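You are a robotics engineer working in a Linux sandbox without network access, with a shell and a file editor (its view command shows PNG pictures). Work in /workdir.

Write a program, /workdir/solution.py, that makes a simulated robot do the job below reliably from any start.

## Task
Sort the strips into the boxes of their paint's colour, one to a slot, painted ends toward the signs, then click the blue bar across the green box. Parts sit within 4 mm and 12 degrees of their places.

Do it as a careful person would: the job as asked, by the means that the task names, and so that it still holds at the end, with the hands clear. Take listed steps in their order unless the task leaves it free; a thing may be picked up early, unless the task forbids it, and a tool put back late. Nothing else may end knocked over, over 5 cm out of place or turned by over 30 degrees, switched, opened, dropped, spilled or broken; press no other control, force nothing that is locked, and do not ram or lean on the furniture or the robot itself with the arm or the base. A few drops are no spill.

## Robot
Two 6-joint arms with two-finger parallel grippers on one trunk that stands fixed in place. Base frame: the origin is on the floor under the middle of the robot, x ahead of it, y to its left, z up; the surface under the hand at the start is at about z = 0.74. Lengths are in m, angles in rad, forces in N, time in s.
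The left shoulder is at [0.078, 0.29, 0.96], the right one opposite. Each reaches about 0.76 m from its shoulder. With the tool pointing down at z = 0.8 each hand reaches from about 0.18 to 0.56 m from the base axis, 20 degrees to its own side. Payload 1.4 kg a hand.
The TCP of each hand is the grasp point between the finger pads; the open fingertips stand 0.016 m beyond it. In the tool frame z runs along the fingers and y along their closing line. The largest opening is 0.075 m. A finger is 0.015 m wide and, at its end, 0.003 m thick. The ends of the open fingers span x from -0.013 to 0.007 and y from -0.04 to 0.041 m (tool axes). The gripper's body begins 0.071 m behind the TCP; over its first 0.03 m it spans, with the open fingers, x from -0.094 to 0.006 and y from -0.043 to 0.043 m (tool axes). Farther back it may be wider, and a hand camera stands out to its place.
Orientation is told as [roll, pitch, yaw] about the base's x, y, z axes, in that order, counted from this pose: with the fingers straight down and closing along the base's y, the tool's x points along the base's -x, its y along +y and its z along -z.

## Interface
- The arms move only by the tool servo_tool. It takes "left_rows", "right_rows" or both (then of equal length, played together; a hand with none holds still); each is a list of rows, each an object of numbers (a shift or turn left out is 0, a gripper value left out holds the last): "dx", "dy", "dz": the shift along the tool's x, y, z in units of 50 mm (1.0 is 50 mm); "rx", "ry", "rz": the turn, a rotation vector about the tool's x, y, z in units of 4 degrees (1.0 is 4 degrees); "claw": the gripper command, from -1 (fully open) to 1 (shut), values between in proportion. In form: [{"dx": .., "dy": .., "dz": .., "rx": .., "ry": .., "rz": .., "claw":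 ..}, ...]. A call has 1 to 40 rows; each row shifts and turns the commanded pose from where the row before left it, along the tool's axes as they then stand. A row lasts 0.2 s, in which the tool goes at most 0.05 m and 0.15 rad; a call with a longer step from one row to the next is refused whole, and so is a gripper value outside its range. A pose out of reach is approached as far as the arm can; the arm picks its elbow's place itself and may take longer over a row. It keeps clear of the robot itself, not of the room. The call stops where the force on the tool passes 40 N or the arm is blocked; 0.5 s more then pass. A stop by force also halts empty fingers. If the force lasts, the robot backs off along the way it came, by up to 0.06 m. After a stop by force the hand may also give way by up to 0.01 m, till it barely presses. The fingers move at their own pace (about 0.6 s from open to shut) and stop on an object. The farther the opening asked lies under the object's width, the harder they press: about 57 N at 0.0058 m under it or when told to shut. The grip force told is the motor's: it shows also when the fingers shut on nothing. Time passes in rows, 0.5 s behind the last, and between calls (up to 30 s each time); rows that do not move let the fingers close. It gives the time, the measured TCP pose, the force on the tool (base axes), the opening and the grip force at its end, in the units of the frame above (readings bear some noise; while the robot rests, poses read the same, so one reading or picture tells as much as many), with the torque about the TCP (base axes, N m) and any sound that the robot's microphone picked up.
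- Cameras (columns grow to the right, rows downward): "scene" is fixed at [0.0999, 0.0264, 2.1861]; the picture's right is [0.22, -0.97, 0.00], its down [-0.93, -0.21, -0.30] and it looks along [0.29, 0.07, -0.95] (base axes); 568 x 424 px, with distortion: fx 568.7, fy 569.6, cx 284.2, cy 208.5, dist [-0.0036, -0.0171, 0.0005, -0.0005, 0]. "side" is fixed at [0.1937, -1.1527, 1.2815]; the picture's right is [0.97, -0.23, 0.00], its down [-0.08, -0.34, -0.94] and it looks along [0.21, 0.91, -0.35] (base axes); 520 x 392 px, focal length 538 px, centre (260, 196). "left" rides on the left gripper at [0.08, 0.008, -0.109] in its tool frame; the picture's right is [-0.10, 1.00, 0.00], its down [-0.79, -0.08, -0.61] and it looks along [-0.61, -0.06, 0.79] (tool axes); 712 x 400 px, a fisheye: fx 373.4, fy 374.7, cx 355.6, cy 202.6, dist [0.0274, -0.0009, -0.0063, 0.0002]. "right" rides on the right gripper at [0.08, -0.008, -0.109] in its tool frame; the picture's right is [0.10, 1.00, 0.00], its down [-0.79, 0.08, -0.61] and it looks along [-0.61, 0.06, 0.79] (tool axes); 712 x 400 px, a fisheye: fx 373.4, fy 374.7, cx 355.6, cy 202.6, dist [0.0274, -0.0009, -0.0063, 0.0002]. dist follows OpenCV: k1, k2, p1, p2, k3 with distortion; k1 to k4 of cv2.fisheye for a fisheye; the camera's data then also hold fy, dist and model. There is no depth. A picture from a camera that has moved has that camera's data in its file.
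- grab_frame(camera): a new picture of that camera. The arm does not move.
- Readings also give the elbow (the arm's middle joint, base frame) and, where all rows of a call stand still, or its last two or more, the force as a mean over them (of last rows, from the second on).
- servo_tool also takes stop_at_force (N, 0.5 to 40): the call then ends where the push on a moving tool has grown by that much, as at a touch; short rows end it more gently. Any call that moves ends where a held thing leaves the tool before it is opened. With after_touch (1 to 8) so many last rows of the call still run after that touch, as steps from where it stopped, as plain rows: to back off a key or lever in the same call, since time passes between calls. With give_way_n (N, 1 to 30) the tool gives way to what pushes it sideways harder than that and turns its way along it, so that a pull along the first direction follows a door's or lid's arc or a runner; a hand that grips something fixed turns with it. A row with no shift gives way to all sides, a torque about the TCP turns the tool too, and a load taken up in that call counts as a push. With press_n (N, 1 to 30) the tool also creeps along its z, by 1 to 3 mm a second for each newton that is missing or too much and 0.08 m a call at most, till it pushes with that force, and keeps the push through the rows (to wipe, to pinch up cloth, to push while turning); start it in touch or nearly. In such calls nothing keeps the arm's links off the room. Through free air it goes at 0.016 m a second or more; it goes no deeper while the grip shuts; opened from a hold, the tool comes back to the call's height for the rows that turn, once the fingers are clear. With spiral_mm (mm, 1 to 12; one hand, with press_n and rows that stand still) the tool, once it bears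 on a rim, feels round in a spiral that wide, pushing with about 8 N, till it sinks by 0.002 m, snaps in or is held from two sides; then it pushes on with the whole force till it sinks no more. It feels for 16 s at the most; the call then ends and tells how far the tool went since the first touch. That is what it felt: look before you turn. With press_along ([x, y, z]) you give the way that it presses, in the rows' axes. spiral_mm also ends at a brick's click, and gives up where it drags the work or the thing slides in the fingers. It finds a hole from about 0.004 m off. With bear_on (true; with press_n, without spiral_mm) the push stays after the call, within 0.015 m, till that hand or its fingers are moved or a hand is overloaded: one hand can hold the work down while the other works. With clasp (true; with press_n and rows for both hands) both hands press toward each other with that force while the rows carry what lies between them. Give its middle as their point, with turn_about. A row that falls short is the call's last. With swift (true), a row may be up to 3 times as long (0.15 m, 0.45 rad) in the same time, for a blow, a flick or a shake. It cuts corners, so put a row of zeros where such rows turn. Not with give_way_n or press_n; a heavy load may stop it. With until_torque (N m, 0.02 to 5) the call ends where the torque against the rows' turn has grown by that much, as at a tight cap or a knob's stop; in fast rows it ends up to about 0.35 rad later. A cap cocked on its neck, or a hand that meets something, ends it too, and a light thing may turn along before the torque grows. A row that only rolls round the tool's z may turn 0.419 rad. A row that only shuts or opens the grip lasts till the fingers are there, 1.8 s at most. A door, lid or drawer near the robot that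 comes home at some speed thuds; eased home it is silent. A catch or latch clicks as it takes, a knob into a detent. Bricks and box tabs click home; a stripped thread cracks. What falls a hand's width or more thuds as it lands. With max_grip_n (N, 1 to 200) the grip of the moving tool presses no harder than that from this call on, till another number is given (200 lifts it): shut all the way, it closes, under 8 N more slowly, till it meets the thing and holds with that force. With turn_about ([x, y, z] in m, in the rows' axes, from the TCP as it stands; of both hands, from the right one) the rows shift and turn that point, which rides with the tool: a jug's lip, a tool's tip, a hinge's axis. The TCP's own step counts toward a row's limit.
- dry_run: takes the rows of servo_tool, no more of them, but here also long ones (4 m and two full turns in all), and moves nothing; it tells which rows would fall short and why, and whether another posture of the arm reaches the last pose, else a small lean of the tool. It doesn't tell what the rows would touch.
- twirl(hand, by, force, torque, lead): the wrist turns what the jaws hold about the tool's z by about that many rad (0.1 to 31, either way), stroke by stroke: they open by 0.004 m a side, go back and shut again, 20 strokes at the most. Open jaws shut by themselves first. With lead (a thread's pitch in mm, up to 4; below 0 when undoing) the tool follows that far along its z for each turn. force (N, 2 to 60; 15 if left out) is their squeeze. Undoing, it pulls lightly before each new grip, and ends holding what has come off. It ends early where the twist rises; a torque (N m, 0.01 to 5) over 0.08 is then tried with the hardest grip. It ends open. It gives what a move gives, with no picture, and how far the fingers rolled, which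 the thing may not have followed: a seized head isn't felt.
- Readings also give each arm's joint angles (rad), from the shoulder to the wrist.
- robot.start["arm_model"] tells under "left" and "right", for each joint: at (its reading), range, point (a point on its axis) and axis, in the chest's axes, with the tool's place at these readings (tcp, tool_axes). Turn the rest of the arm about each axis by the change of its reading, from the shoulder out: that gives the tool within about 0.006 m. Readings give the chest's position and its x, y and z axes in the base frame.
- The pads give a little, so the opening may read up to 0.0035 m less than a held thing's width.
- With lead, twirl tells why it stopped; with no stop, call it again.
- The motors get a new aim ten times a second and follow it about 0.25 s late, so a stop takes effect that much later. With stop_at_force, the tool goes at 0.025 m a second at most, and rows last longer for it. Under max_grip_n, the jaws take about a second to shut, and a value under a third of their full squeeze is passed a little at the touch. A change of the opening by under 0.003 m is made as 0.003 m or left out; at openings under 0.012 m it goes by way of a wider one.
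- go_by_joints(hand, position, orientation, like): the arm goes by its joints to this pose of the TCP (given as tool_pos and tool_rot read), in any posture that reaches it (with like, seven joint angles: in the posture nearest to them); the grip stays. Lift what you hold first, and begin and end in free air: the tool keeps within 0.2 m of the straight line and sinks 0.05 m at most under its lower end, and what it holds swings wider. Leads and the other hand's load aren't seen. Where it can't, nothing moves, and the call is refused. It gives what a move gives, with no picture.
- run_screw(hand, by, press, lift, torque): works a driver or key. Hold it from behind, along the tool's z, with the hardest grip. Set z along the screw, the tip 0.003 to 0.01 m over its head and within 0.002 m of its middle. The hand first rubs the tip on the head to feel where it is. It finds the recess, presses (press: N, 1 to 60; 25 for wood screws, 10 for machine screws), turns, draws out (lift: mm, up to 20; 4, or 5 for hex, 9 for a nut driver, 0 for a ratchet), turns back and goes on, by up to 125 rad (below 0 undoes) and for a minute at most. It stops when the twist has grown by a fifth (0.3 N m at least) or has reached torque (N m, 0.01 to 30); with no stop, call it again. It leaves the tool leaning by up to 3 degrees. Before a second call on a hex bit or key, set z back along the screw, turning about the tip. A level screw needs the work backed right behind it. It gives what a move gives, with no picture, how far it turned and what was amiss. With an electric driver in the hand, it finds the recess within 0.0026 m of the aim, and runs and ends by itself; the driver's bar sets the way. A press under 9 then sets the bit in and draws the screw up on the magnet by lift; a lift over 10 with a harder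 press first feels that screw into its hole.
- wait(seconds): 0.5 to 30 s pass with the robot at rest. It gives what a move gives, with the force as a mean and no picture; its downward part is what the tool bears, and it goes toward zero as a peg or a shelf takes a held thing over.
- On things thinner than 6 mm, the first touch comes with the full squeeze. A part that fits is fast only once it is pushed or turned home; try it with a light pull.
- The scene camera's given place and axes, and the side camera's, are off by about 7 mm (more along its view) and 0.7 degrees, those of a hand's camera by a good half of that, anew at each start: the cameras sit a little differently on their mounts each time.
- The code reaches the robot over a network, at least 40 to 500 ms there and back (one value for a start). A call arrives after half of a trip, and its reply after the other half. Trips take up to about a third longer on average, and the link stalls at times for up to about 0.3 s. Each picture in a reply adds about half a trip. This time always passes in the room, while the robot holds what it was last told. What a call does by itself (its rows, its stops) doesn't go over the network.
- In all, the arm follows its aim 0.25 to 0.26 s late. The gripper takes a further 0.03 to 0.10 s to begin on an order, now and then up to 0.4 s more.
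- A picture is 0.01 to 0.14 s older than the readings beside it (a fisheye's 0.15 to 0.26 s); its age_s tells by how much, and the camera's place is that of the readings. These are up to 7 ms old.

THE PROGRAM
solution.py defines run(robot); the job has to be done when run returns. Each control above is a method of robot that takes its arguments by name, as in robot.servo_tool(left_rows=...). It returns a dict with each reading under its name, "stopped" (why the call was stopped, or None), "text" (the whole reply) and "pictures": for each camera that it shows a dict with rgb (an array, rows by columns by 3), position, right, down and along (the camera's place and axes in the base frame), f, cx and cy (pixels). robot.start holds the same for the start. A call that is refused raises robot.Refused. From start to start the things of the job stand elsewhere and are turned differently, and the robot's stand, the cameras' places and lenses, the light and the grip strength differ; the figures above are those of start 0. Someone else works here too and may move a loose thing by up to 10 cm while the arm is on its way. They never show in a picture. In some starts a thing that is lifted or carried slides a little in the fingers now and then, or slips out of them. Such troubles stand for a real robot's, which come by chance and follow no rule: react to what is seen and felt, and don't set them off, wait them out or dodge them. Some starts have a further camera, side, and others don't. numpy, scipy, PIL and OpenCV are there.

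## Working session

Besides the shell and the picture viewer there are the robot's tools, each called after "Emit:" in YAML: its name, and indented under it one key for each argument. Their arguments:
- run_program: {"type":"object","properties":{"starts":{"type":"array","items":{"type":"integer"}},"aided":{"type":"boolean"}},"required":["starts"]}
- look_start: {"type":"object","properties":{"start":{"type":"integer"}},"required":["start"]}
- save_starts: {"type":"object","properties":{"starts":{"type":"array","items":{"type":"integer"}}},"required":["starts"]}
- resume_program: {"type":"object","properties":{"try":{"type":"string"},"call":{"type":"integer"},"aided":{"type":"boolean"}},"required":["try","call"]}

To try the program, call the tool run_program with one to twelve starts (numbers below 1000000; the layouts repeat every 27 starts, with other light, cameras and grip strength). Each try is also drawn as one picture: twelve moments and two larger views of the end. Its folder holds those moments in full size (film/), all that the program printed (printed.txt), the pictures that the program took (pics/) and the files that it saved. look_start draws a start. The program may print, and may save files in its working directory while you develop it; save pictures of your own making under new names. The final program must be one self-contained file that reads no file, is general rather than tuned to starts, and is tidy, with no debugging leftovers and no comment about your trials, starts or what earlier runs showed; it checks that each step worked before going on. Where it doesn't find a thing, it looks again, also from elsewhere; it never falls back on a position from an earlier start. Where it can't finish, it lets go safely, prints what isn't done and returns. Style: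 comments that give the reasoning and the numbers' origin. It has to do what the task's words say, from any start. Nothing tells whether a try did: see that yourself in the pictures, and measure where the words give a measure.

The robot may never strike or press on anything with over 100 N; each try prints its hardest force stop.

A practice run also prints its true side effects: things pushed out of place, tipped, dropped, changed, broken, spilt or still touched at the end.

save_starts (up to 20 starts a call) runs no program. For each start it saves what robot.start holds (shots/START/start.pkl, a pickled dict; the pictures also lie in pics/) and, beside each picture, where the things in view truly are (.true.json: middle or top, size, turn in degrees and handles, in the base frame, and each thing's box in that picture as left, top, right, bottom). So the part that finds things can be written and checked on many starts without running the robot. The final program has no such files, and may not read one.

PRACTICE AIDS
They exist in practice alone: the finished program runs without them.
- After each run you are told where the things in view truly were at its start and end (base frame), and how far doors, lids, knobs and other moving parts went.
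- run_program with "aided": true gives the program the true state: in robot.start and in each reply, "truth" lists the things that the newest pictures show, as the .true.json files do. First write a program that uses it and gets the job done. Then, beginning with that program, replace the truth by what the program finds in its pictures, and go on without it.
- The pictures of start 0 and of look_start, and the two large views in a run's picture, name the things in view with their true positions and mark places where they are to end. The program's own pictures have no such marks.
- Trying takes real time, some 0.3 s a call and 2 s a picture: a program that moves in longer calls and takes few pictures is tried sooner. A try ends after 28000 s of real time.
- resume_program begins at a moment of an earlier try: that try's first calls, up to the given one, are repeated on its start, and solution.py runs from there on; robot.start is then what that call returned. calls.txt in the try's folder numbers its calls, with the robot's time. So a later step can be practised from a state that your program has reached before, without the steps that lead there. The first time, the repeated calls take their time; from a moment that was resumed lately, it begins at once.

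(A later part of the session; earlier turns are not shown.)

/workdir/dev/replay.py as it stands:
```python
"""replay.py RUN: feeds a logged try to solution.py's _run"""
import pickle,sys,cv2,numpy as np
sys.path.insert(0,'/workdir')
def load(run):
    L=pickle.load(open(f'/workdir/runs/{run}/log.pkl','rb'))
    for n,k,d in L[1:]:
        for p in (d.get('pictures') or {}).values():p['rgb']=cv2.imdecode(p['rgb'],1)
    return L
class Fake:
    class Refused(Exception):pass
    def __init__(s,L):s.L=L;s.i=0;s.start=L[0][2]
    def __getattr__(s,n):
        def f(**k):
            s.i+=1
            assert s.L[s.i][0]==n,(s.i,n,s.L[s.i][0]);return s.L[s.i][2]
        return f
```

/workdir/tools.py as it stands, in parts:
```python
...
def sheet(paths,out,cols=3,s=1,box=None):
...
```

```bash
cd /workdir; cat dev/har.py dev/wrap.py dev/show.py dev/t_run.py; ls runs/009_start100 | head -20; for s in 101 116 104 105 106 112 120 109; do echo "== $s"; head -22 runs/009_start$s/notes.txt | grep -E "^\[[^]]*\] [A-Za-z]{8} " | cut -c1-200; tail -5 runs/009_start$s/notes.txt | cut -c1-200; done
```

```text
"""pictures of a logged try with calibrated arms"""
import sys,re;sys.path+=['/workdir','/workdir/dev']
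from replay import *
import solution as S
from solution import *
def notes(run):
    N={}
    for l in open(f'/workdir/runs/{run}/notes.txt'):
        m=re.match(r'\[(\d+) \d+\] (.*)',l)
        if m:N.setdefault(int(m[1]),[]).append(m[2])
    return N
def nums(s):return np.array([float(x) for x in re.findall(r'-?\d+\.?\d*(?:e-?\d+)?',s)])
class One:
    def __init__(s,d):s.d=d
    def grab_frame(s,**k):return s.d
def pictures(run):
    L=load(run);N=notes(run);f=Fake(L);arms={n:Arm(f,n) for n in('left','right')}
    for l in sum(N.values(),[]):
        if l.startswith('mount'):
            a=arms[l.split()[1]];a.mount=inverse(from_step(nums(l)[1:7]/1000))@a.mount
        if l.startswith('joints'):
            v=nums(l)/1000;arms['left'].offsets=v[:6];arms['right'].offsets=v[6:12]
    k=0
    for n,kw,d in L[1:]:
        if n=='grab_frame':
            k+=1
            if kw['camera'] in arms:
                a=arms[kw['camera']];a.robot=One(d);yield k,a,a.look,N.get(k,[]),d
        else:
            for a in arms.values():
                if a.name+'_rows' in kw:
                    if kw[a.name+'_rows'][0].get('claw',1)<.5 and a.opening<.003:a.released=a.tool
                    a.read(d)


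# ---- development wrapper
import pickle as _pk, traceback as _tb
np.set_printoptions(precision=4, suppress=True, linewidth=200)
_LOG = []
_TXT = []
def note(*a):
    _TXT.append('[%d %.0f] ' % (_Proxy.npic, _Proxy.time) + ' '.join(str(np.round(x, 2)) if isinstance(x, (np.ndarray, float, np.floating)) else str(x) for x in a))
class _Proxy:
    npic = 0; time = 0
    def __init__(s, r):
        s._r = r; s.start = r.start; s.Refused = r.Refused; _LOG.append(('start', {}, r.start))
    def __getattr__(s, n):
        f = getattr(s._r, n)
        def g(**k):
            r = f(**k); d = dict(r)
            if d.get('pictures'):
                _Proxy.npic += 1
                d['pictures'] = {c: dict(p, rgb=cv2.imencode('.png', p['rgb'])[1]) for c, p in d['pictures'].items()}
            _Proxy.time = r.get('time', _Proxy.time)
            if r.get('stopped') or 'out of reach' in r.get('text', ''): note('STOP', r.get('stopped'), r['text'][:300])
            _LOG.append((n, k, d)); return r
        return g
_run = run
def run(robot):
    try:
        _run(_Proxy(robot))
    except BaseException:
        note(_tb.format_exc()); print(_tb.format_exc()[-600:])
    finally:
        open('notes.txt', 'w').write('\n'.join(_TXT) + '\n'); _pk.dump(_LOG, open('log.pkl', 'wb'))
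import sys;sys.path+=['/workdir','/workdir/dev']
from replay import *;from tools import sheet
run=sys.argv[1];L=load(run);P=[d for n,k,d in L[1:] if d.get('pictures')]
idx=[int(x) for x in sys.argv[2].split(',')];cols=int(sys.argv[3]) if len(sys.argv)>3 else 3;s=float(sys.argv[4]) if len(sys.argv)>4 else 1
box=[int(x) for x in sys.argv[5].split(',')] if len(sys.argv)>5 else None
ims=[]
for i in idx:
    im=(255*(list(P[i-1]['pictures'].values())[0]['rgb'][...,::-1]/255.)**.75).astype(np.uint8)
    if box:im=im[box[1]:box[3],box[0]:box[2]]
    im=cv2.resize(im,None,fx=s,fy=s,interpolation=cv2.INTER_CUBIC if s>=1 else cv2.INTER_AREA);cv2.putText(im,str(i),(4,20),0,.7,(255,0,255),2);ims.append(im)
sheet(ims,'/workdir/v/a.png',cols,1)


def run(robot):
    job = Job(robot)
    job.survey()
    job.sort_strips()
    job.park(job.working)
calls.txt
film
film.png
log.pkl
notes.txt
pics
printed.txt
solution.py
== 101
[5 23] rGGGRRgY [ 0. 12.  0. 12.  0.  2.  7.  0.  8. 12. 24. 12. 24. 12. 12.  0.]
[9 43] YGgYGyYG [ 0.  0.  0.  0.  0.  0.  0.  0. 24. 14. 22. 24. 24. 24. 12. 14.]
    ~~~~~~~~~~~~~~~^^^^^^^^^^^
  File "solution.py", line 994, in sort_strip
    slot = max((y for y in BOX_SLOTS[colour] if y not in self.placed), key=lambda y: y * arm.side)
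ValueError: max() iterable argument is empty

== 116
[5 21] GrGGRRgR [ 0.  0.  0.  0.  0.  0.  0.  0. 12. 24. 24. 24. 24. 12. 24. 10.]
[9 42] YYGYYyYY [ 0.   12.   12.    0.   12.   12.    0.    6.87 12.   12.   12.   12.   12.   12.    0.   12.  ]
    ~~~~~~~~~~~~~~~^^^^^^^^^^^
  File "solution.py", line 994, in sort_strip
    slot = max((y for y in BOX_SLOTS[colour] if y not in self.placed), key=lambda y: y * arm.side)
ValueError: max() iterable argument is empty

== 104
[5 20] GrGGRRgR [ 0.    0.    0.    0.    0.    0.    0.    0.   24.   24.   14.   24.   23.96 12.   19.   22.88]
[9 42] YGgYGyYG [ 0.  0.  0.  0.  0.  0.  0.  0.  4. 12. 24. 24. 24. 24. 14. 12.]
                    ~~~~~~~~~~~~~^^^^^^^^^^^
  File "solution.py", line 803, in see_rack
    raise Moved("the rack is not where it was")
<run_path>.Moved: the rack is not where it was

== 105
[5 20] GrGGRRgR [ 0.  0.  0.  0.  0.  0.  0.  0. 21. 24. 15. 24. 24. 13. 23. 18.]
[9 41] YGgYGyYG [ 0.    0.    0.    0.    0.    0.    0.    0.    9.   21.   10.   20.   21.   14.    8.56 12.  ]
                spread([3, 2, 0.05], [0.1, 1, 1]))
  File "solution.py", line 927, in see
    raise Dropped("the strip does not stand where it was put")
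<run_path>.Dropped: the strip does not stand where it was put

== 106
[5 19] GrGGRRgR [ 0.  0.  0.  0.  0.  0.  0.  0. 13. 24. 24. 24. 24. 12. 20.  9.]
[9 38] YGgYGyYG [ 0.  0.  0.  0.  0.  0.  0.  0. 19. 12. 24. 24. 24. 24. 12. 11.]
    strip = see(arm.look(), strip)
  File "solution.py", line 927, in see
    raise Dropped("the strip does not stand where it was put")
<run_path>.Dropped: the strip does not stand where it was put

== 112
[5 21] GrGGRRgR [ 0.  0.  0.  0.  0.  0.  0.  0. 24. 20. 24. 24. 24. 24. 17. 15.]
[9 40] YGgYGyYG [ 0.  0.  0.  0.  0.  0.  0.  0. 24. 24. 20. 24. 24. 23. 12. 12.]
    strip = see(arm.look(), strip)
  File "solution.py", line 927, in see
    raise Dropped("the strip does not stand where it was put")
<run_path>.Dropped: the strip does not stand where it was put

== 120
[5 23] GrGGGRgR [ 7.  2. 11.  0.  5.  0. 12.  5. 12. 12. 12. 24. 12. 12. 12. 12.]
[9 42] YGgYGyYG [ 0.  0.  0.  0.  0.  0.  0.  0. 13. 12. 23. 24. 24. 24. 15. 12.]
    strip = see(arm.look(), strip)
  File "solution.py", line 927, in see
    raise Dropped("the strip does not stand where it was put")
<run_path>.Dropped: the strip does not stand where it was put

== 109
[5 21] GrGGRRgR [ 0.  0.  0.  0.  0.  0.  0.  0. 22. 24. 20. 24. 24. 12. 23. 24.]
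[9 42] YGgYGyYG [ 0.  0.  0.  0.  0.  0.  0.  0. 21. 13. 24. 24. 24. 24. 12. 12.]
    strip = see(view, strip)
  File "solution.py", line 927, in see
    raise Dropped("the strip does not stand where it was put")
<run_path>.Dropped: the strip does not stand where it was put
```

```bash
cd /workdir; grep -c . runs/009*/notes.txt; grep -E "SLID|STOP" runs/009*/notes.txt | cut -c1-250; for s in 100 101 104 105 106 109 112 116 120 122; do echo -n "$s: "; grep " seated " runs/009_start$s/notes.txt | awk '{printf "%s ", $NF}'; echo; done
```

```text
runs/009_start100/notes.txt:387
runs/009_start101/notes.txt:118
runs/009_start104/notes.txt:166
runs/009_start105/notes.txt:248
runs/009_start106/notes.txt:250
runs/009_start109/notes.txt:247
runs/009_start112/notes.txt:367
runs/009_start116/notes.txt:102
runs/009_start120/notes.txt:297
runs/009_start122/notes.txt:393
runs/009_start100/notes.txt:[143 625] SLID the strip has moved in the fingers
runs/009_start105/notes.txt:[33 159] STOP None time: 159.0
runs/009_start105/notes.txt:[34 160] STOP None time: 160.1
runs/009_start105/notes.txt:[35 161] STOP None time: 161.3
runs/009_start105/notes.txt:[36 162] STOP None time: 162.4
runs/009_start105/notes.txt:[37 164] STOP None time: 163.5
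runs/009_start105/notes.txt:[38 165] STOP None time: 164.7
runs/009_start105/notes.txt:[38 166] STOP None time: 165.5
runs/009_start105/notes.txt:[38 166] STOP None time: 166.4
runs/009_start105/notes.txt:[38 167] STOP None time: 167.2
runs/009_start105/notes.txt:[38 168] STOP None time: 168.1
runs/009_start105/notes.txt:[38 169] STOP None time: 168.9
runs/009_start105/notes.txt:[38 170] STOP None time: 169.8
runs/009_start105/notes.txt:[38 171] STOP None time: 170.6
runs/009_start112/notes.txt:[97 414] STOP None time: 414.1
runs/009_start112/notes.txt:[97 415] STOP None time: 414.9
runs/009_start112/notes.txt:[97 416] STOP None time: 415.6
runs/009_start112/notes.txt:[97 416] STOP None time: 416.4
runs/009_start112/notes.txt:[97 417] STOP None time: 417.1
runs/009_start112/notes.txt:[97 418] STOP None time: 417.9
runs/009_start112/notes.txt:[97 419] STOP None time: 418.7
runs/009_start112/notes.txt:[97 419] STOP None time: 419.4
runs/009_start112/notes.txt:[97 420] STOP None time: 420.2
runs/009_start112/notes.txt:[97 421] STOP None time: 420.9
runs/009_start120/notes.txt:[100 445] SLID the strip does not go in
runs/009_start120/notes.txt:[105 492] SLID the strip has moved in the fingers
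runs/009_start122/notes.txt:[66 362] SLID the strip has moved in the fingers
100: 1.0 1.0 1.0 1.0 0.98 0.99 1.0 1.0 1.0 1.0 1.0 1.0 0.99 1.0 1.0 1.0 
101: 1.0 0.99 1.0 1.0 
104: 1.0 0.98 0.98 1.0 1.0 0.99 
105: 0.97 1.0 1.0 
106: 1.0 1.0 1.0 1.0 1.0 1.0 1.0 1.0 1.0 0.97 
109: 0.99 1.0 1.0 1.0 1.0 1.0 1.0 1.0 
112: 1.0 1.0 1.0 1.0 1.0 0.96 1.0 1.0 0.98 1.0 0.99 
116: 1.0 1.0 1.0 1.0 
120: 1.0 1.0 1.0 1.0 1.0 1.0 1.0 1.0 1.0 1.0 
122: 1.0 1.0 1.0 1.0 1.0 1.0 1.0 1.0 1.0 1.0 0.99 0.99 1.0 1.0 1.0 1.0 
```

```bash
cd /workdir; for s in 100 120 122; do echo "== $s"; grep -B14 -A3 "SLID" runs/009_start$s/notes.txt | grep -v press | cut -c1-200; done; grep -A12 -m1 "STOP" runs/009_start105/notes.txt | cut -c1-300;  grep -B12 -m1 "STOP" runs/009_start105/notes.txt | cut -c1-300
```

```text
== 100
[138 612] standing 0.98 [ -0.64  -1.4   -1.09  -0.   -14.41   1.87]
[138 612] at strip [-0.12  2.89  1.38 -0.12  2.87  1.65]
[139 613] standing 1.0 [ -0.17  -1.62  -1.19   0.01 -18.29   1.37]
[139 613] at strip [-0.07  2.81  1.47 -0.08  2.3   1.46]
[140 614] standing 0.98 [  1.28  -1.55  -2.01   0.03 -25.27   1.28]
[140 614] at strip [-1.23  2.71  2.59 -1.24  2.28  2.03]
[141 616] standing 0.98 [  1.64  -1.32  -2.2   -0.01 -27.05   5.32]
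[141 616] at strip [-1.28  2.71  2.63 -1.28  2.29  2.05]
[142 617] standing 0.99 [ -6.78  -1.68   0.76  -0.02 -22.31   4.74]
[142 617] standing 0.99 [ -6.64  -1.67   0.65  -0.02 -23.08   4.64]
[142 617] end -0.0 0.11
[143 625] boxes 0.89 [ 1.05 -0.02 -0.09  0.19  1.91 -2.94]
[143 625] held 0.87 [  2.56 -12.11] -2.1 0.25
[143 625] SLID the strip has moved in the fingers
[143 626] free place [292.73  91.32] 90.0 0.81
[143 634] stands [  3.71  -0.14   3.29  -0.84 -14.25   7.49] [-1.  -2.4  5. ]
== 120
[95 424] end 0.2 0.6
[96 432] boxes 0.9 [-1.21  0.78 -0.1   2.36  1.41 -0.58]
[96 432] held 0.81 [-0.62 -0.94] 0.2 0.62
[97 439] boxes 0.87 [ 0.64 -1.25  0.96 -2.94 -1.76 -1.83]
[97 439] held 1.0 [-0.16 -1.53] 0.2 0.69
[97 439] steer [ 0.38  1.58 -0.72  0.38  1.59 -0.8 ] [ 4.8  2.9 -2. ]
[98 441] boxes 0.87 [ 0.11  0.02  0.12  1.11 -1.24  0.01]
[98 441] held 0.94 [0.13 0.76] 0.2 0.68
[98 441] steer [ 0.47  1.82 -0.33  0.47  1.91 -0.32] [ 0.8 -0.1 -1.6]
[99 442] boxes 0.87 [-0.36  0.39 -0.41  1.26  1.8   1.13]
[99 442] held 0.88 [-0.32 -3.85] 0.2 0.69
[99 442] steer [ 0.78 -0.09  0.13  0.76 -0.81  0.51] [ 5.1  4.9 -0.8]
[100 445] boxes 0.87 [ 0.42 -0.26 -1.96 -1.03  1.54 -1.76]
[100 445] seat [ 2.09  3.17  8.56  2.07  3.52 10.47] [-4.4 -3.6  4.1]
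[100 445] SLID the strip does not go in
[100 447] free place [330.21 114.37] 90.0 0.8
--
[100 462] stands [  1.69   0.39   0.5   -5.27 -13.94   2.49] [-2.7 -3.   1.9]
[100 463] cage 5.7
[101 470] standing 1.0 [  1.14  -0.47   1.54  -0.01 -10.98   3.8 ]
[102 472] standing 1.0 [  1.83  -0.08   0.73  -0.03 -14.55   5.27]
[102 472] at strip [-2.97  1.3   0.6  -2.98  1.28 -0.06]
[103 473] standing 0.9 [ -6.51   0.26   1.66  -0.01 -28.39   4.93]
[103 473] standing 0.9 [ -7.15   0.22   2.02  -0.04 -25.76   5.2 ]
[103 473] end -0.8 0.04
[104 482] boxes 0.88 [ 0.4   0.56  1.3   0.97 -0.18  0.23]
[104 482] held 0.81 [1.52 3.07] -3.2 0.06
[105 492] boxes 0.87 [ 2.04 -2.41  0.82 -1.21 -3.58 -3.84]
[105 492] held 0.78 [0.26 3.09] -3.5 0.35
[105 492] SLID the strip has moved in the fingers
[105 493] free place [332.61 112.47] 90.0 0.8
== 122
[62 335] stands [-0.63  0.92 -1.23  0.47  7.76 -1.69] [-1.1  0.8  0.1]
[62 337] cage 5.9
[63 349] standing 1.0 [-2.19  0.35  0.92 -0.01  3.83 -0.42]
[64 351] standing 1.0 [-0.96 -0.14 -0.76 -0.03 -5.6  -0.57]
[64 351] at strip [-0.56  0.28  1.6  -0.56  0.28  1.12]
[65 353] standing 0.95 [-5.96  0.55  1.07 -0.03 -0.17 -1.59]
[65 353] standing 0.95 [ -7.59   0.52   0.93  -0.05 -10.55  -0.05]
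[65 353] end -0.1 0.13
[66 362] boxes 0.89 [ 0.68  0.38 -0.12 -2.13 -0.04  1.91]
[66 362] held 0.86 [ 0.15 -4.76] -2.1 0.85
[66 362] SLID the strip has moved in the fingers
[66 364] free place [343.3   86.32] -90.0 0.8
[33 159] STOP None time: 159.0
left_tool_pos: [0.2594, 0.0587, 0.7906]
left_tool_rot: [0.003, -0.349, 0.752]
left_force: [0.1, -0.2, 1.1]
left_moment: [-0.01, 0.0, -0.02]
left_opening: 0.0138
left_grasp_force: 0.1
left_joint angles: [0.93, 0.421, 0.0, 2.105, 0.661, 1.916, 1.691]
left_elbow: [0.1359, 0.1979, 1.2011]
le
[34 159] standing 1.0 [ -2.59  -0.74  -0.38   0.02 -11.65   2.23]
[34 160] STOP None time: 160.1
left_tool_pos: [0.26, 0.0578, 0.7906]
[31 125] seated 1.0
[31 125] ===== left yellow False 130.0 left 20.0
[32 129] rack 0.95 [-0.06  0.34 -0.04 -0.6  -0.59 -0.61]
[33 131] rack 0.95 [-0.05  0.26 -0.17  1.3  -0.22  1.81]
[33 131] at strip [ 0.04 -0.13 -0.94  0.04  0.09 -0.64]
[33 131] end -0.8 0.1
[33 135] free place [288.82  79.49] 45.0 0.25
[33 143] press 2.0 -2.32 [-2.1  1.2  2.2]
[33 144] press 3.5 -2.8 [-0.5  0.4  4.7]
[33 145] press 5.0 -3.1 [-1.  -0.3 11.1]
[33 146] stands [-1.35 -0.06 -0.14  0.73  7.16 -2.3 ] [-1.5  0.8  0.7]
[33 148] cage 6.0
[33 159] STOP None time: 159.0
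```

```bash
cd /workdir; python dev/show.py 009_start101 4,5,8,9 2 1; cp v/a.png v/b.png; python dev/show.py 009_start116 4,5,8,9 2 1
```

```text
(no output)
```

View /workdir/v/b.png

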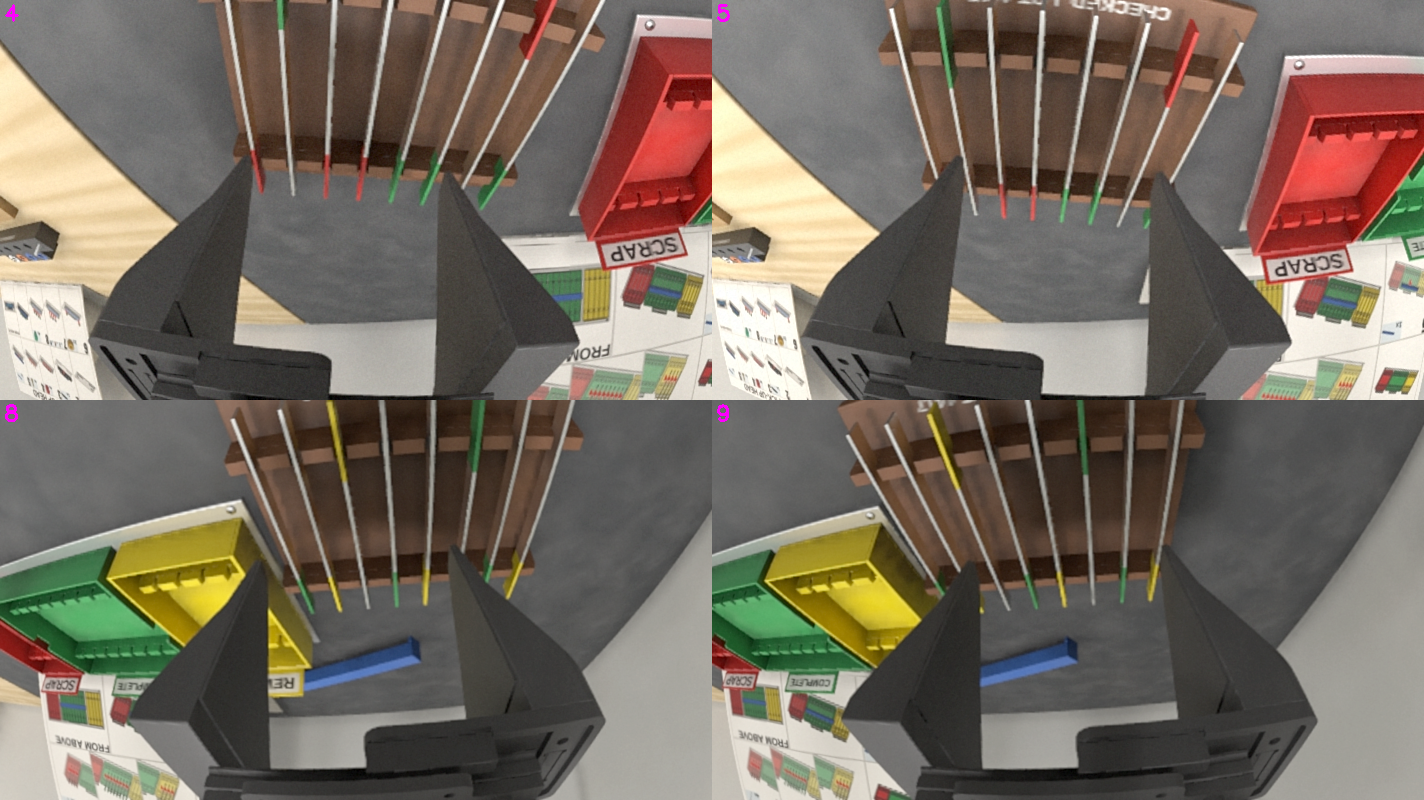

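View /workdir/v/a.png

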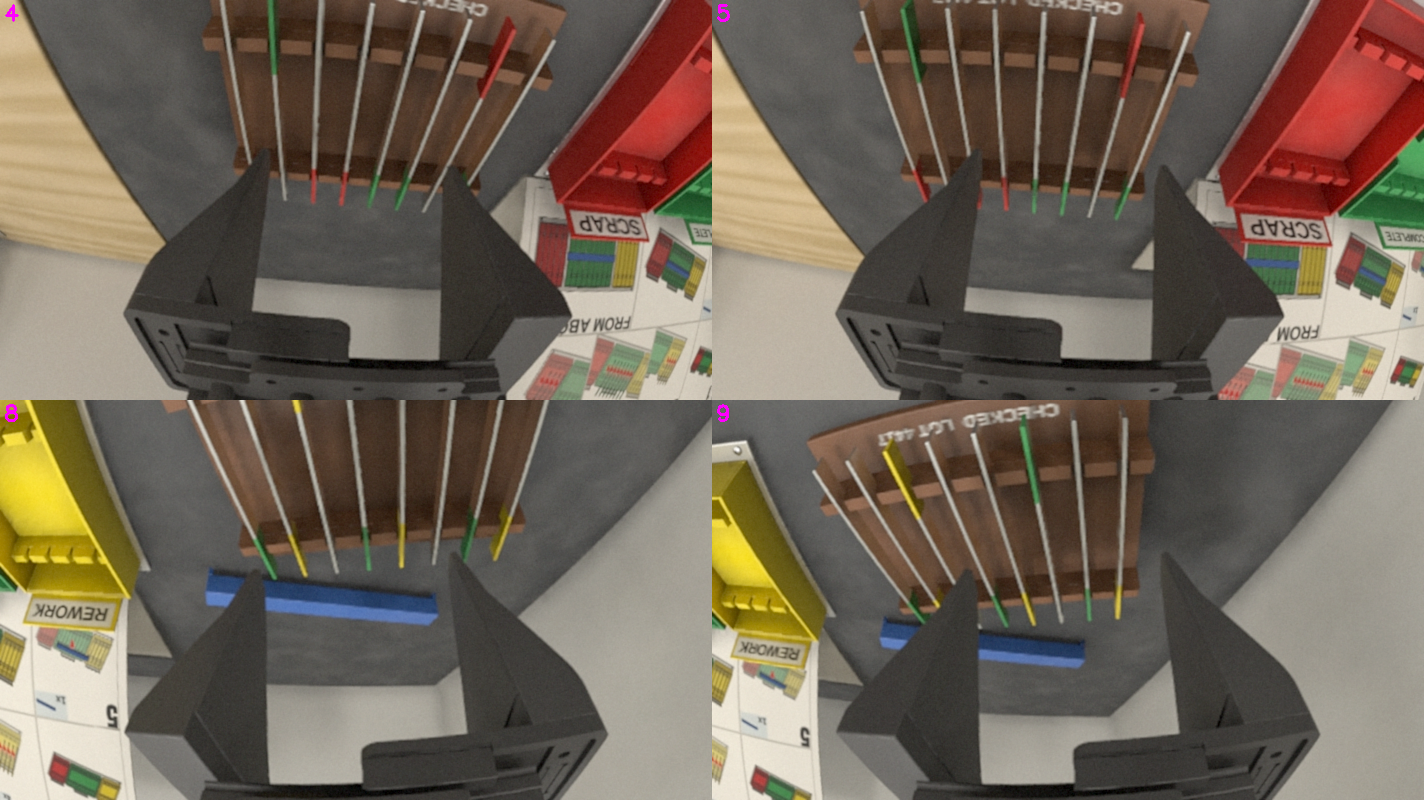

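```bash
cd /workdir; for s in 100 101 104 105 106 109 112 116 120 122; do echo "== $s"; head -18 runs/009_start$s/notes.txt | grep -E "seen|joints|\] (rack|boxes) \[" | cut -c1-160 | tr '\n' ';'; echo; done; cat dev/replay.py; cat tools.py
```

```text
== 100
[1 6] boxes [518. -71.] 0.38;[1 6] rack [ 556.98 -424.21] 3.0 0.63;[2 10] boxes seen 0.88;[3 14] boxes seen 0.89;[4 19] rack seen 0.96;[5 22] rack seen 0.99;[5 26] rack [536.14 285.18] -36.0 0.58;[6 29] boxes seen 0.87;[7 34] boxes seen 0.86;[8 38] rack seen 0.66;[9 41] rack seen 0.97;[9 41] joints [ 11.76  15.77 -27.72  21.89  -6.08  -5.52 -23.81   6.15 -12.21   9.32  50.87 -18.95  -5.47  12.19  -2.05] 0.64;
== 101
[1 6] boxes [572. -11.] 0.84;[1 6] rack [ 517.27 -381.64] -18.0 0.58;[2 10] boxes seen 0.89;[3 15] boxes seen 0.85;[4 20] rack seen 0.84;[5 23] rack seen 0.96;[5 27] rack [478.98 305.21] -3.0 0.59;[6 31] boxes seen 0.87;[7 36] boxes seen 0.87;[8 40] rack seen 0.98;[9 43] rack seen 0.98;[9 43] joints [  7.69  23.53 -39.04  16.56 -30.82 -34.97 -12.52  13.35 -19.91  16.19  -3.1   -5.93  -8.75  -3.7   -6.73] 0.69;
== 104
[1 3] boxes [605. -68.] 0.83;[1 3] rack [ 577.   -430.38] -21.0 0.58;[2 7] boxes seen 0.87;[3 12] boxes seen 0.88;[4 17] rack seen 0.97;[5 20] rack seen 0.98;[5 25] rack [562.   311.38] 21.0 0.61;[6 29] boxes seen 0.85;[7 34] boxes seen 0.86;[8 39] rack seen 0.96;[9 42] rack seen 0.97;[9 42] joints [ 24.76  13.84 -23.31  20.42  -1.6   21.76  13.69   1.74 -13.6  -34.38   6.93 -26.51  12.24  17.79  19.47] 0.78;
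== 105
[1 5] boxes [530. -26.] 0.88;[1 5] rack [ 592.49 -370.12] 15.0 0.63;[2 9] boxes seen 0.87;[3 13] boxes seen 0.86;[4 18] rack seen 0.98;[5 20] rack seen 0.98;[5 25] rack [502.67 314.88] -12.0 0.52;[6 29] boxes seen 0.9;[7 33] boxes seen 0.86;[8 38] rack seen 0.75;[9 41] rack seen 0.99;[9 41] joints [  5.37   9.89 -14.12  19.93   2.44  23.63  -6.01   7.13  -9.6   21.5  -17.7  -92.48 -21.24  15.41  -2.73] 0.65;
== 106
[1 3] boxes [581. 100.] 0.72;[1 3] rack [ 559.92 -279.43] 6.0 0.62;[2 7] boxes seen 0.89;[3 12] boxes seen 0.86;[4 16] rack seen 0.98;[5 19] rack seen 0.99;[5 23] rack [541.67 446.88] -12.0 0.57;[6 27] boxes seen 0.89;[7 31] boxes seen 0.86;[8 36] rack seen 0.98;[9 38] rack seen 0.98;[9 38] joints [ 10.56  14.26 -26.43   8.    16.6   -8.61  -4.17  27.87 -50.39   4.81  17.85 -12.5  -14.65  -2.82   6.03] 0.77;
== 109
[1 4] boxes [578. 133.] 0.84;[1 4] rack [ 565.82 -224.65] 9.0 0.6;[2 9] boxes seen 0.86;[3 14] boxes seen 0.81;[4 18] rack seen 0.99;[5 21] rack seen 0.99;[5 27] rack [498.7 492.1] 24.0 0.58;[6 30] boxes seen 0.88;[7 35] boxes seen 0.85;[8 39] rack seen 0.98;[9 42] rack seen 0.98;[9 42] joints [ 26.53  18.63 -26.74  27.2  -15.25  25.89  33.62   8.64 -24.13 -26.9  -66.1  -40.97 -14.9   15.15  22.73] 0.79;
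== 112
[1 6] boxes [524.  31.] 0.76;[1 6] rack [ 463.98 -322.21] 3.0 0.57;[2 10] boxes seen 0.85;[3 14] boxes seen 0.88;[4 19] rack seen 0.96;[5 21] rack seen 0.99;[5 25] rack [514.98 372.79] 3.0 0.65;[6 29] boxes seen 0.88;[7 33] boxes seen 0.85;[8 37] rack seen 0.98;[9 40] rack seen 0.98;[9 40] joints [-19.29   5.6  -18.61 -31.06  32.31 -37.03 -38.37  24.42 -36.44  18.62  47.05 -10.66  -4.11   6.7   -5.19] 0.65;
== 116
[1 4] boxes [524. 142.] 0.88;[1 4] rack [ 563. -218.] 0.0 0.66;[2 9] boxes seen 0.88;[3 14] boxes seen 0.88;[4 18] rack seen 0.98;[5 21] rack seen 0.99;[5 26] rack [508.27 529.64] 18.0 0.38;[6 30] boxes seen 0.87;[7 34] boxes seen 0.87;[8 39] rack seen 0.8;[9 42] rack seen 0.97;[9 42] joints [  1.27   8.07 -22.49 -40.36 -20.14 -53.75 -17.45  17.18 -34.47  -9.31  11.94  28.02   0.15  -5.47  -7.7 ] 0.71;
== 120
[1 6] boxes [566. 100.] 0.74;[1 6] rack [ 460.27 -246.36] 18.0 0.51;[2 11] boxes seen 0.88;[3 16] boxes seen 0.88;[4 20] rack seen 0.84;[5 23] rack seen 0.99;[5 27] rack [505.98 420.79] 3.0 0.66;[6 31] boxes seen 0.89;[7 35] boxes seen 0.87;[8 39] rack seen 0.98;[9 42] rack seen 0.98;[9 42] joints [-17.46  -2.93   7.52  19.64  10.92  19.24 -20.11  14.12  -2.47  70.8    9.23  49.14 -15.59 -17.09 -15.1 ] 0.72;
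== 122
[1 4] boxes [572.  40.] 0.43;[1 4] rack [ 619.67 -313.88] 12.0 0.49;[2 9] boxes seen 0.88;[3 14] boxes seen 0.87;[4 19] rack seen 0.98;[5 22] rack seen 0.99;[5 27] rack [482.58 371.17] 33.0 0.58;[6 31] boxes seen 0.88;[7 35] boxes seen 0.85;[8 40] rack seen 0.98;[9 43] rack seen 0.98;[9 43] joints [-36.58  -1.51  -7.91 -31.92  38.58  15.34  -9.96  10.34 -15.08  29.7  -35.26   5.61  -8.4  -11.6  -26.43] 0.62;
"""replay.py RUN: feeds a logged try to solution.py's _run"""
import pickle,sys,cv2,numpy as np
sys.path.insert(0,'/workdir')
def load(run):
    L=pickle.load(open(f'/workdir/runs/{run}/log.pkl','rb'))
    for n,k,d in L[1:]:
        for p in (d.get('pictures') or {}).values():p['rgb']=cv2.imdecode(p['rgb'],1)
    return L
class Fake:
    class Refused(Exception):pass
    def __init__(s,L):s.L=L;s.i=0;s.start=L[0][2]
    def __getattr__(s,n):
        def f(**k):
            s.i+=1
            assert s.L[s.i][0]==n,(s.i,n,s.L[s.i][0]);return s.L[s.i][2]
        return f
import cv2, numpy as np, pickle, json
def up(path, out, box=None, s=3):
    im=cv2.imread(path)
    if box: im=im[box[1]:box[3], box[0]:box[2]]
    cv2.imwrite(out, cv2.resize(im,None,fx=s,fy=s,interpolation=cv2.INTER_CUBIC))
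def sheet(paths,out,cols=3,s=1,box=None):
    ims=[cv2.imread(p) if isinstance(p,str) else p for p in paths]
    if box: ims=[im[box[1]:box[3], box[0]:box[2]] for im in ims]
    ims=[cv2.resize(i,None,fx=s,fy=s,interpolation=cv2.INTER_CUBIC if s>=1 else cv2.INTER_AREA) for i in ims]
    h=max(i.shape[0] for i in ims); w=max(i.shape[1] for i in ims)
    rows=(len(ims)+cols-1)//cols
    o=np.zeros((rows*h,cols*w,3),np.uint8)
    for k,i in enumerate(ims):
        o[k//cols*h:k//cols*h+i.shape[0],k%cols*w:k%cols*w+i.shape[1]]=i
    cv2.imwrite(out,o)
```

```bash
cd /workdir; for s in 105 106 112 120 109 104; do echo "== $s"; grep -E "^\[" runs/009_start$s/notes.txt | grep -v -E "press|STOP|Traceback" | tail -9 | cut -c1-200; done; grep -m1 -A22 STOP runs/009_start112/notes.txt | head -12; python - <<'E'
import sys;sys.path+=['dev']
from replay import *
L=load('009_start105')
n=0
for nm,k,d in L[1:]:
    if 'out of reach' in d.get('text',''):
        print([l for l in d['text'].split('\n') if 'reach' in l]);n+=1
        if n>2:break
E
```

```text
== 105
[35 160] standing 1.0 [ -0.54  -0.14  -1.84   0.03 -13.69   2.96]
[35 160] at strip [ 1.84  5.3  34.75  1.83  5.07 33.92]
[36 161] standing 1.0 [  0.01  -0.48  -2.5    0.05 -18.78   3.7 ]
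[36 161] at strip [ 1.45  5.52 35.61  1.44  5.24 34.38]
[37 162] standing 1.0 [  0.12  -0.72  -2.5    0.04 -16.2    4.06]
[37 162] at strip [ 1.22  5.6  35.4   1.21  5.33 34.38]
[38 164] standing 1.0 [ -0.24  -0.71  -2.29   0.06 -16.73   3.46]
[38 164] at strip [ 1.6   5.61 35.13  1.59  5.38 34.07]
[39 171] standing 0.56 [  3.85   3.67  32.68   0.12 -15.15  -4.33]
== 106
[88 401] ===== right green True -33.0 left 20.0
[89 406] rack 0.98 [-1.15 -1.32  0.12 -0.63 -0.34  0.97]
[90 408] rack 0.94 [-0.43 -0.74 -0.36 -0.05  2.04 -3.21]
[90 408] at strip [-1.1  -0.16 -0.21 -1.1   0.04 -0.06]
[90 408] end 0.3 0.77
[90 412] free place [ 346.95 -171.46] -60.0 0.35
[90 421] stands [ 0.66 -0.53 -0.86  5.61 -1.24 -1.69] [-0.6 -0.7  3.8]
[90 422] cage 5.9
[91 436] standing 0.44 [  7.03 -10.48   0.27   0.01  -6.01 -21.82]
== 112
[95 400] ===== right green False -11.0 right 20.0
[96 405] rack 0.96 [-1.91 -2.6   0.52 -4.68 -1.11  0.18]
[97 407] rack 0.89 [-0.45 -0.31 -0.5   0.88  0.56  0.13]
[97 407] at strip [0.6  0.17 0.6  0.6  0.06 0.34]
[97 407] end -1.5 0.07
[97 410] free place [298.54 -51.09] 135.0 0.24
[97 422] stands [ 0.79 -0.19 34.92 -3.54  2.92  4.23] [-1.  -1.2  0.3]
[97 423] cage 5.7
[98 434] standing 0.59 [ 8.95 -0.17 -1.18 -0.   13.82  5.52]
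== 120
[104 482] boxes 0.88 [ 0.4   0.56  1.3   0.97 -0.18  0.23]
[104 482] held 0.81 [1.52 3.07] -3.2 0.06
[105 492] boxes 0.87 [ 2.04 -2.41  0.82 -1.21 -3.58 -3.84]
[105 492] held 0.78 [0.26 3.09] -3.5 0.35
[105 492] SLID the strip has moved in the fingers
[105 493] free place [332.61 112.47] 90.0 0.8
[105 506] stands [  5.73  -8.65   2.64 -40.39 -31.6   -3.09] [-1.5 -2.4  0.9]
[105 507] cage 5.7
[106 513] standing 0.68 [-7.85 -1.06 -1.29 -0.02  3.84 -1.35]
== 109
[86 404] rack 0.96 [ 0.1   1.81  0.68 -0.09 -2.13  2.82]
[87 406] rack 0.96 [-0.13  0.9   0.05  0.5   1.32  1.46]
[87 406] at strip [-1.44 -0.96 -0.67 -1.45 -1.21 -1.08]
[87 406] end 0.2 0.84
[87 411] free place [ 361.61 -149.31] -60.0 0.4
[87 424] stands [-0.08  5.1   0.94  3.24 -0.21 -4.23] [-2.3 -1.1  0.2]
[87 425] cage 5.6
[88 439] standing 0.79 [  0.2   -7.1    0.29   0.03 -58.23  17.87]
[89 441] standing 0.47 [   4.71   -7.11    2.84    1.66 -128.07  -16.46]
== 104
[56 262] held 0.89 [0.33 4.11] 0.5 0.46
[56 262] steer [ 0.12 -0.34 -3.26  0.12 -0.15 -3.27] [ 5.1 -3.1 -1.4]
[57 265] boxes 0.81 [-0.49  0.68 -0.62  0.2   1.36 -0.03]
[57 265] seat [ 1.88 -0.06  0.78  1.88  0.5   1.14] [-5.5  3.9 -0.3]
[58 272] boxes 0.87 [-0.25 -1.72  0.51  0.61 -1.16 -5.47]
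[58 272] seated 0.99
[58 272] ===== left green True 33.0 left 36.0
[59 276] rack 0.89 [-0.68 -1.54  0.71 -1.47  0.07  1.03]
[60 279] rack 0.72 [ 1.67  1.22 -0.77 -2.62  2.05  3.44]
[97 414] STOP None time: 414.1
left_tool_pos: [0.2393, 0.4487, 0.9777]
left_tool_rot: [-0.054, 0.019, 0.058]
left_force: [0.0, -0.1, -0.6]
left_moment: [0.06, -0.03, 0.06]
left_opening: 0.0746
left_grasp_force: 0.1
left_joint angles: [-0.618, 0.031, 0.0, 1.808, 1.347, 1.534, -0.562]
left_elbow: [0.083, 0.316, 1.224]
r
[97 415] STOP None time: 414.9
left_tool_pos: [0.2393, 0.4487, 0.9777]
["left hand out of reach, approached as far as the arm can: row 2 (row 2: the arm would meet the robot's body; short by 0.004 m and 0.0 rad)"]
["left hand out of reach, approached as far as the arm can: row 1 (row 1: the arm would meet the robot's body; short by 0.01 m and 0.017 rad)"]
["left hand out of reach, approached as far as the arm can: row 1 (row 1: the arm would meet the robot's body; short by 0.011 m and 0.017 rad)"]
```

```bash
cd /workdir; python dev/show.py 009_start122 63,64,65,66 2 1; cp v/a.png v/b.png;  python dev/show.py 009_start106 91 1 1; cp v/a.png v/c.png; python dev/show.py 009_start109 88,89 2 1;  cp v/a.png v/d.png; python dev/show.py 009_start104 60 1 1; python - <<'E'
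import cv2,numpy as np
a=np.hstack([cv2.imread('v/c.png'),cv2.imread('v/a.png')]);cv2.imwrite('v/a.png',np.vstack([a,cv2.imread('v/d.png')]))
E
```

```text
(no output)
```

View /workdir/v/b.png

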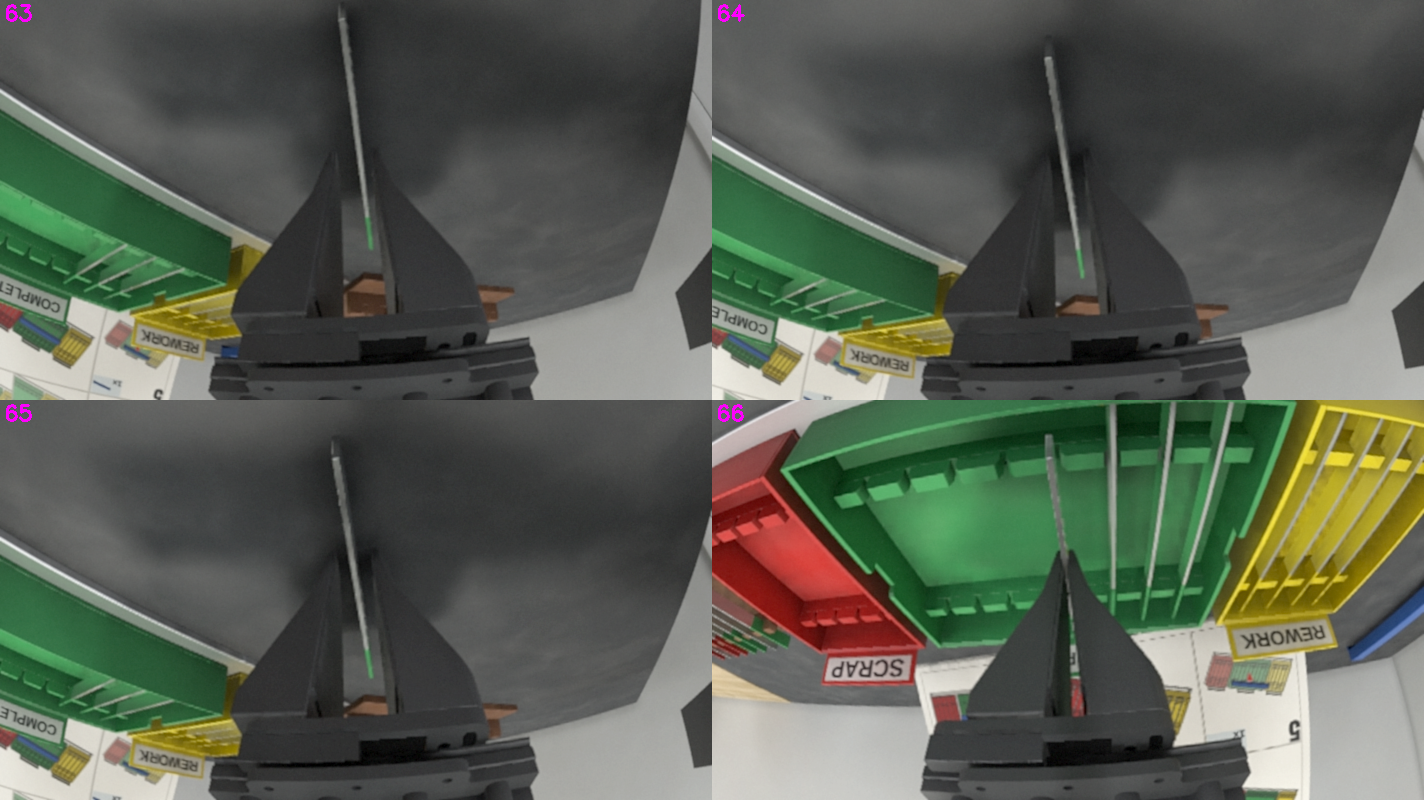

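View /workdir/v/a.png

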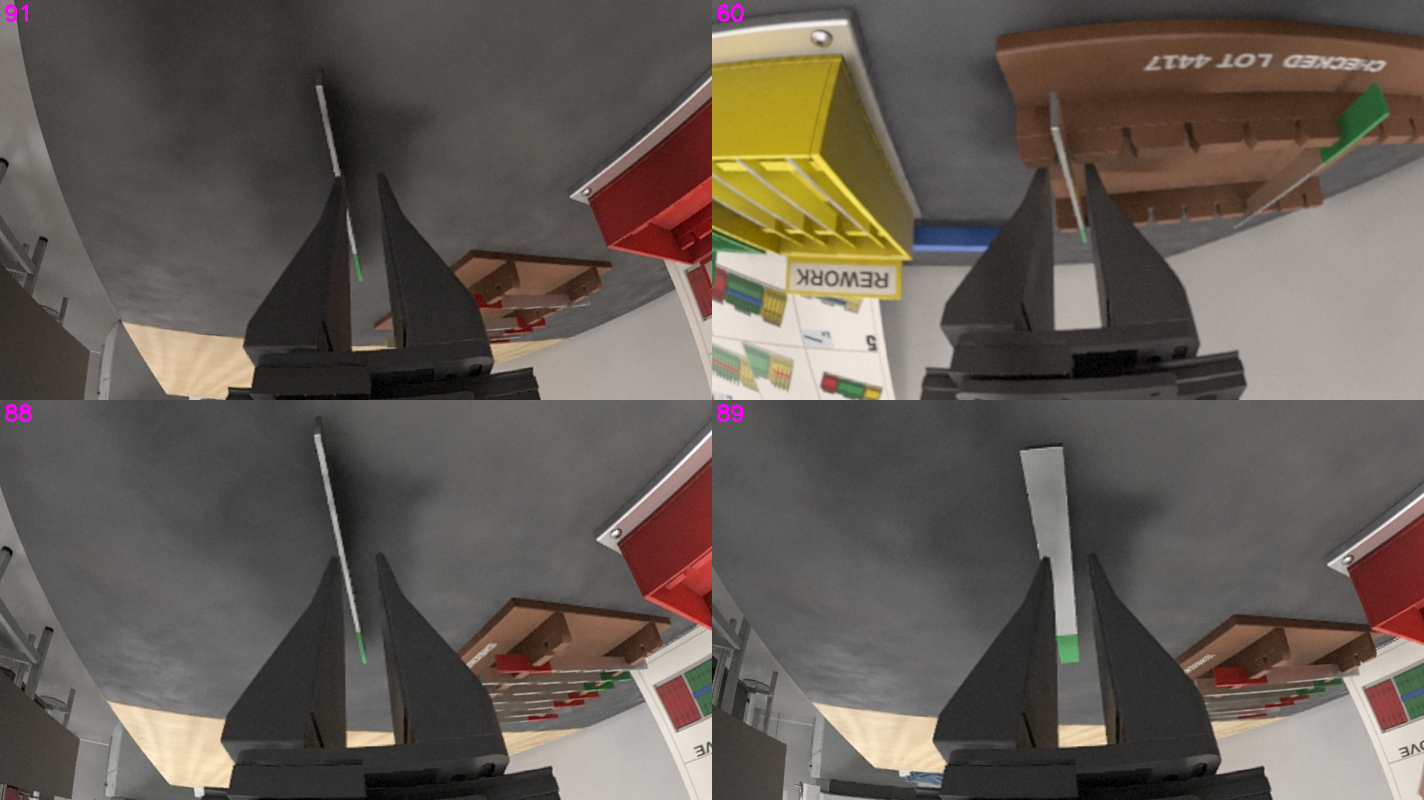

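```bash
cd /workdir; for p in "122 64,65,66" "100 141,142,143" "120 102,103,104,105"; do set -- $p; python dev/show.py 009_start$1 $2 4 4 300,10,385,100; cp v/a.png v/p$1.png; done; python - <<'E'
from tools import sheet
sheet(['v/p122.png','v/p100.png','v/p120.png'],'v/a.png',1)
E
grep -E "standing|\] end|=====" runs/009_start122/notes.txt | grep -A6 -E "False|right.*left|left.*right" | cut -c1-120 | grep -E "=====|standing|end" | head -50
```

```text
[28 134] ===== left yellow False 130.0 left 20.0
[31 143] end -1.2 0.11
[32 176] standing 0.99 [-2.05  0.21  0.15 -0.01  1.3  -7.6 ]
[33 178] standing 1.0 [-0.41 -0.19 -1.42 -0.06 -8.27 -4.45]
[34 180] standing 1.0 [-1.72 -0.29 -1.15 -0.05  0.3  -3.02]
[35 182] standing 1.0 [-1.43  0.26 -1.37 -0.06  0.49 -2.04]
[36 184] standing 0.99 [-0.14  0.35 -2.48 -0.07 -9.32 -1.66]
[60 308] ===== left green False 11.0 left 20.0
[62 316] end -1.2 0.06
[63 349] standing 1.0 [-2.19  0.35  0.92 -0.01  3.83 -0.42]
[64 351] standing 1.0 [-0.96 -0.14 -0.76 -0.03 -5.6  -0.57]
[65 353] standing 0.95 [-5.96  0.55  1.07 -0.03 -0.17 -1.59]
[65 353] standing 0.95 [ -7.59   0.52   0.93  -0.05 -10.55  -0.05]
[65 353] end -0.1 0.13
[101 537] ===== right green False -11.0 left 20.0
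[105 549] end 0.1 0.12
[106 584] standing 0.76 [-3.07  2.51 -1.44 -0.   34.89 -4.12]
[107 586] standing 1.0 [  2.17   2.06  -0.32  -0.04 -21.46  -0.8 ]
[108 588] standing 1.0 [  4.48   1.65  -1.28   0.01 -28.48  -4.07]
[109 590] standing 1.0 [  3.4    1.88  -0.79   0.01 -25.72  -3.05]
[110 592] standing 1.0 [  3.15   1.72  -0.86   0.04 -24.01  -3.43]
[141 728] ===== right red False -130.0 right 20.0
[144 737] end -1.8 0.11
[145 768] standing 1.0 [-1.6   1.37  1.1  -0.   -5.13  1.28]
[146 771] standing 0.98 [ -0.31   1.49  -0.15   0.01 -16.74   0.02]
[147 772] standing 1.0 [ -0.32   0.7   -0.22   0.02 -12.57  -0.04]
[148 774] standing 1.0 [-2.89  0.77  0.9  -0.    0.17  1.25]
[148 774] standing 1.0 [-2.44  0.81  0.53 -0.01 -2.21  1.06]
```

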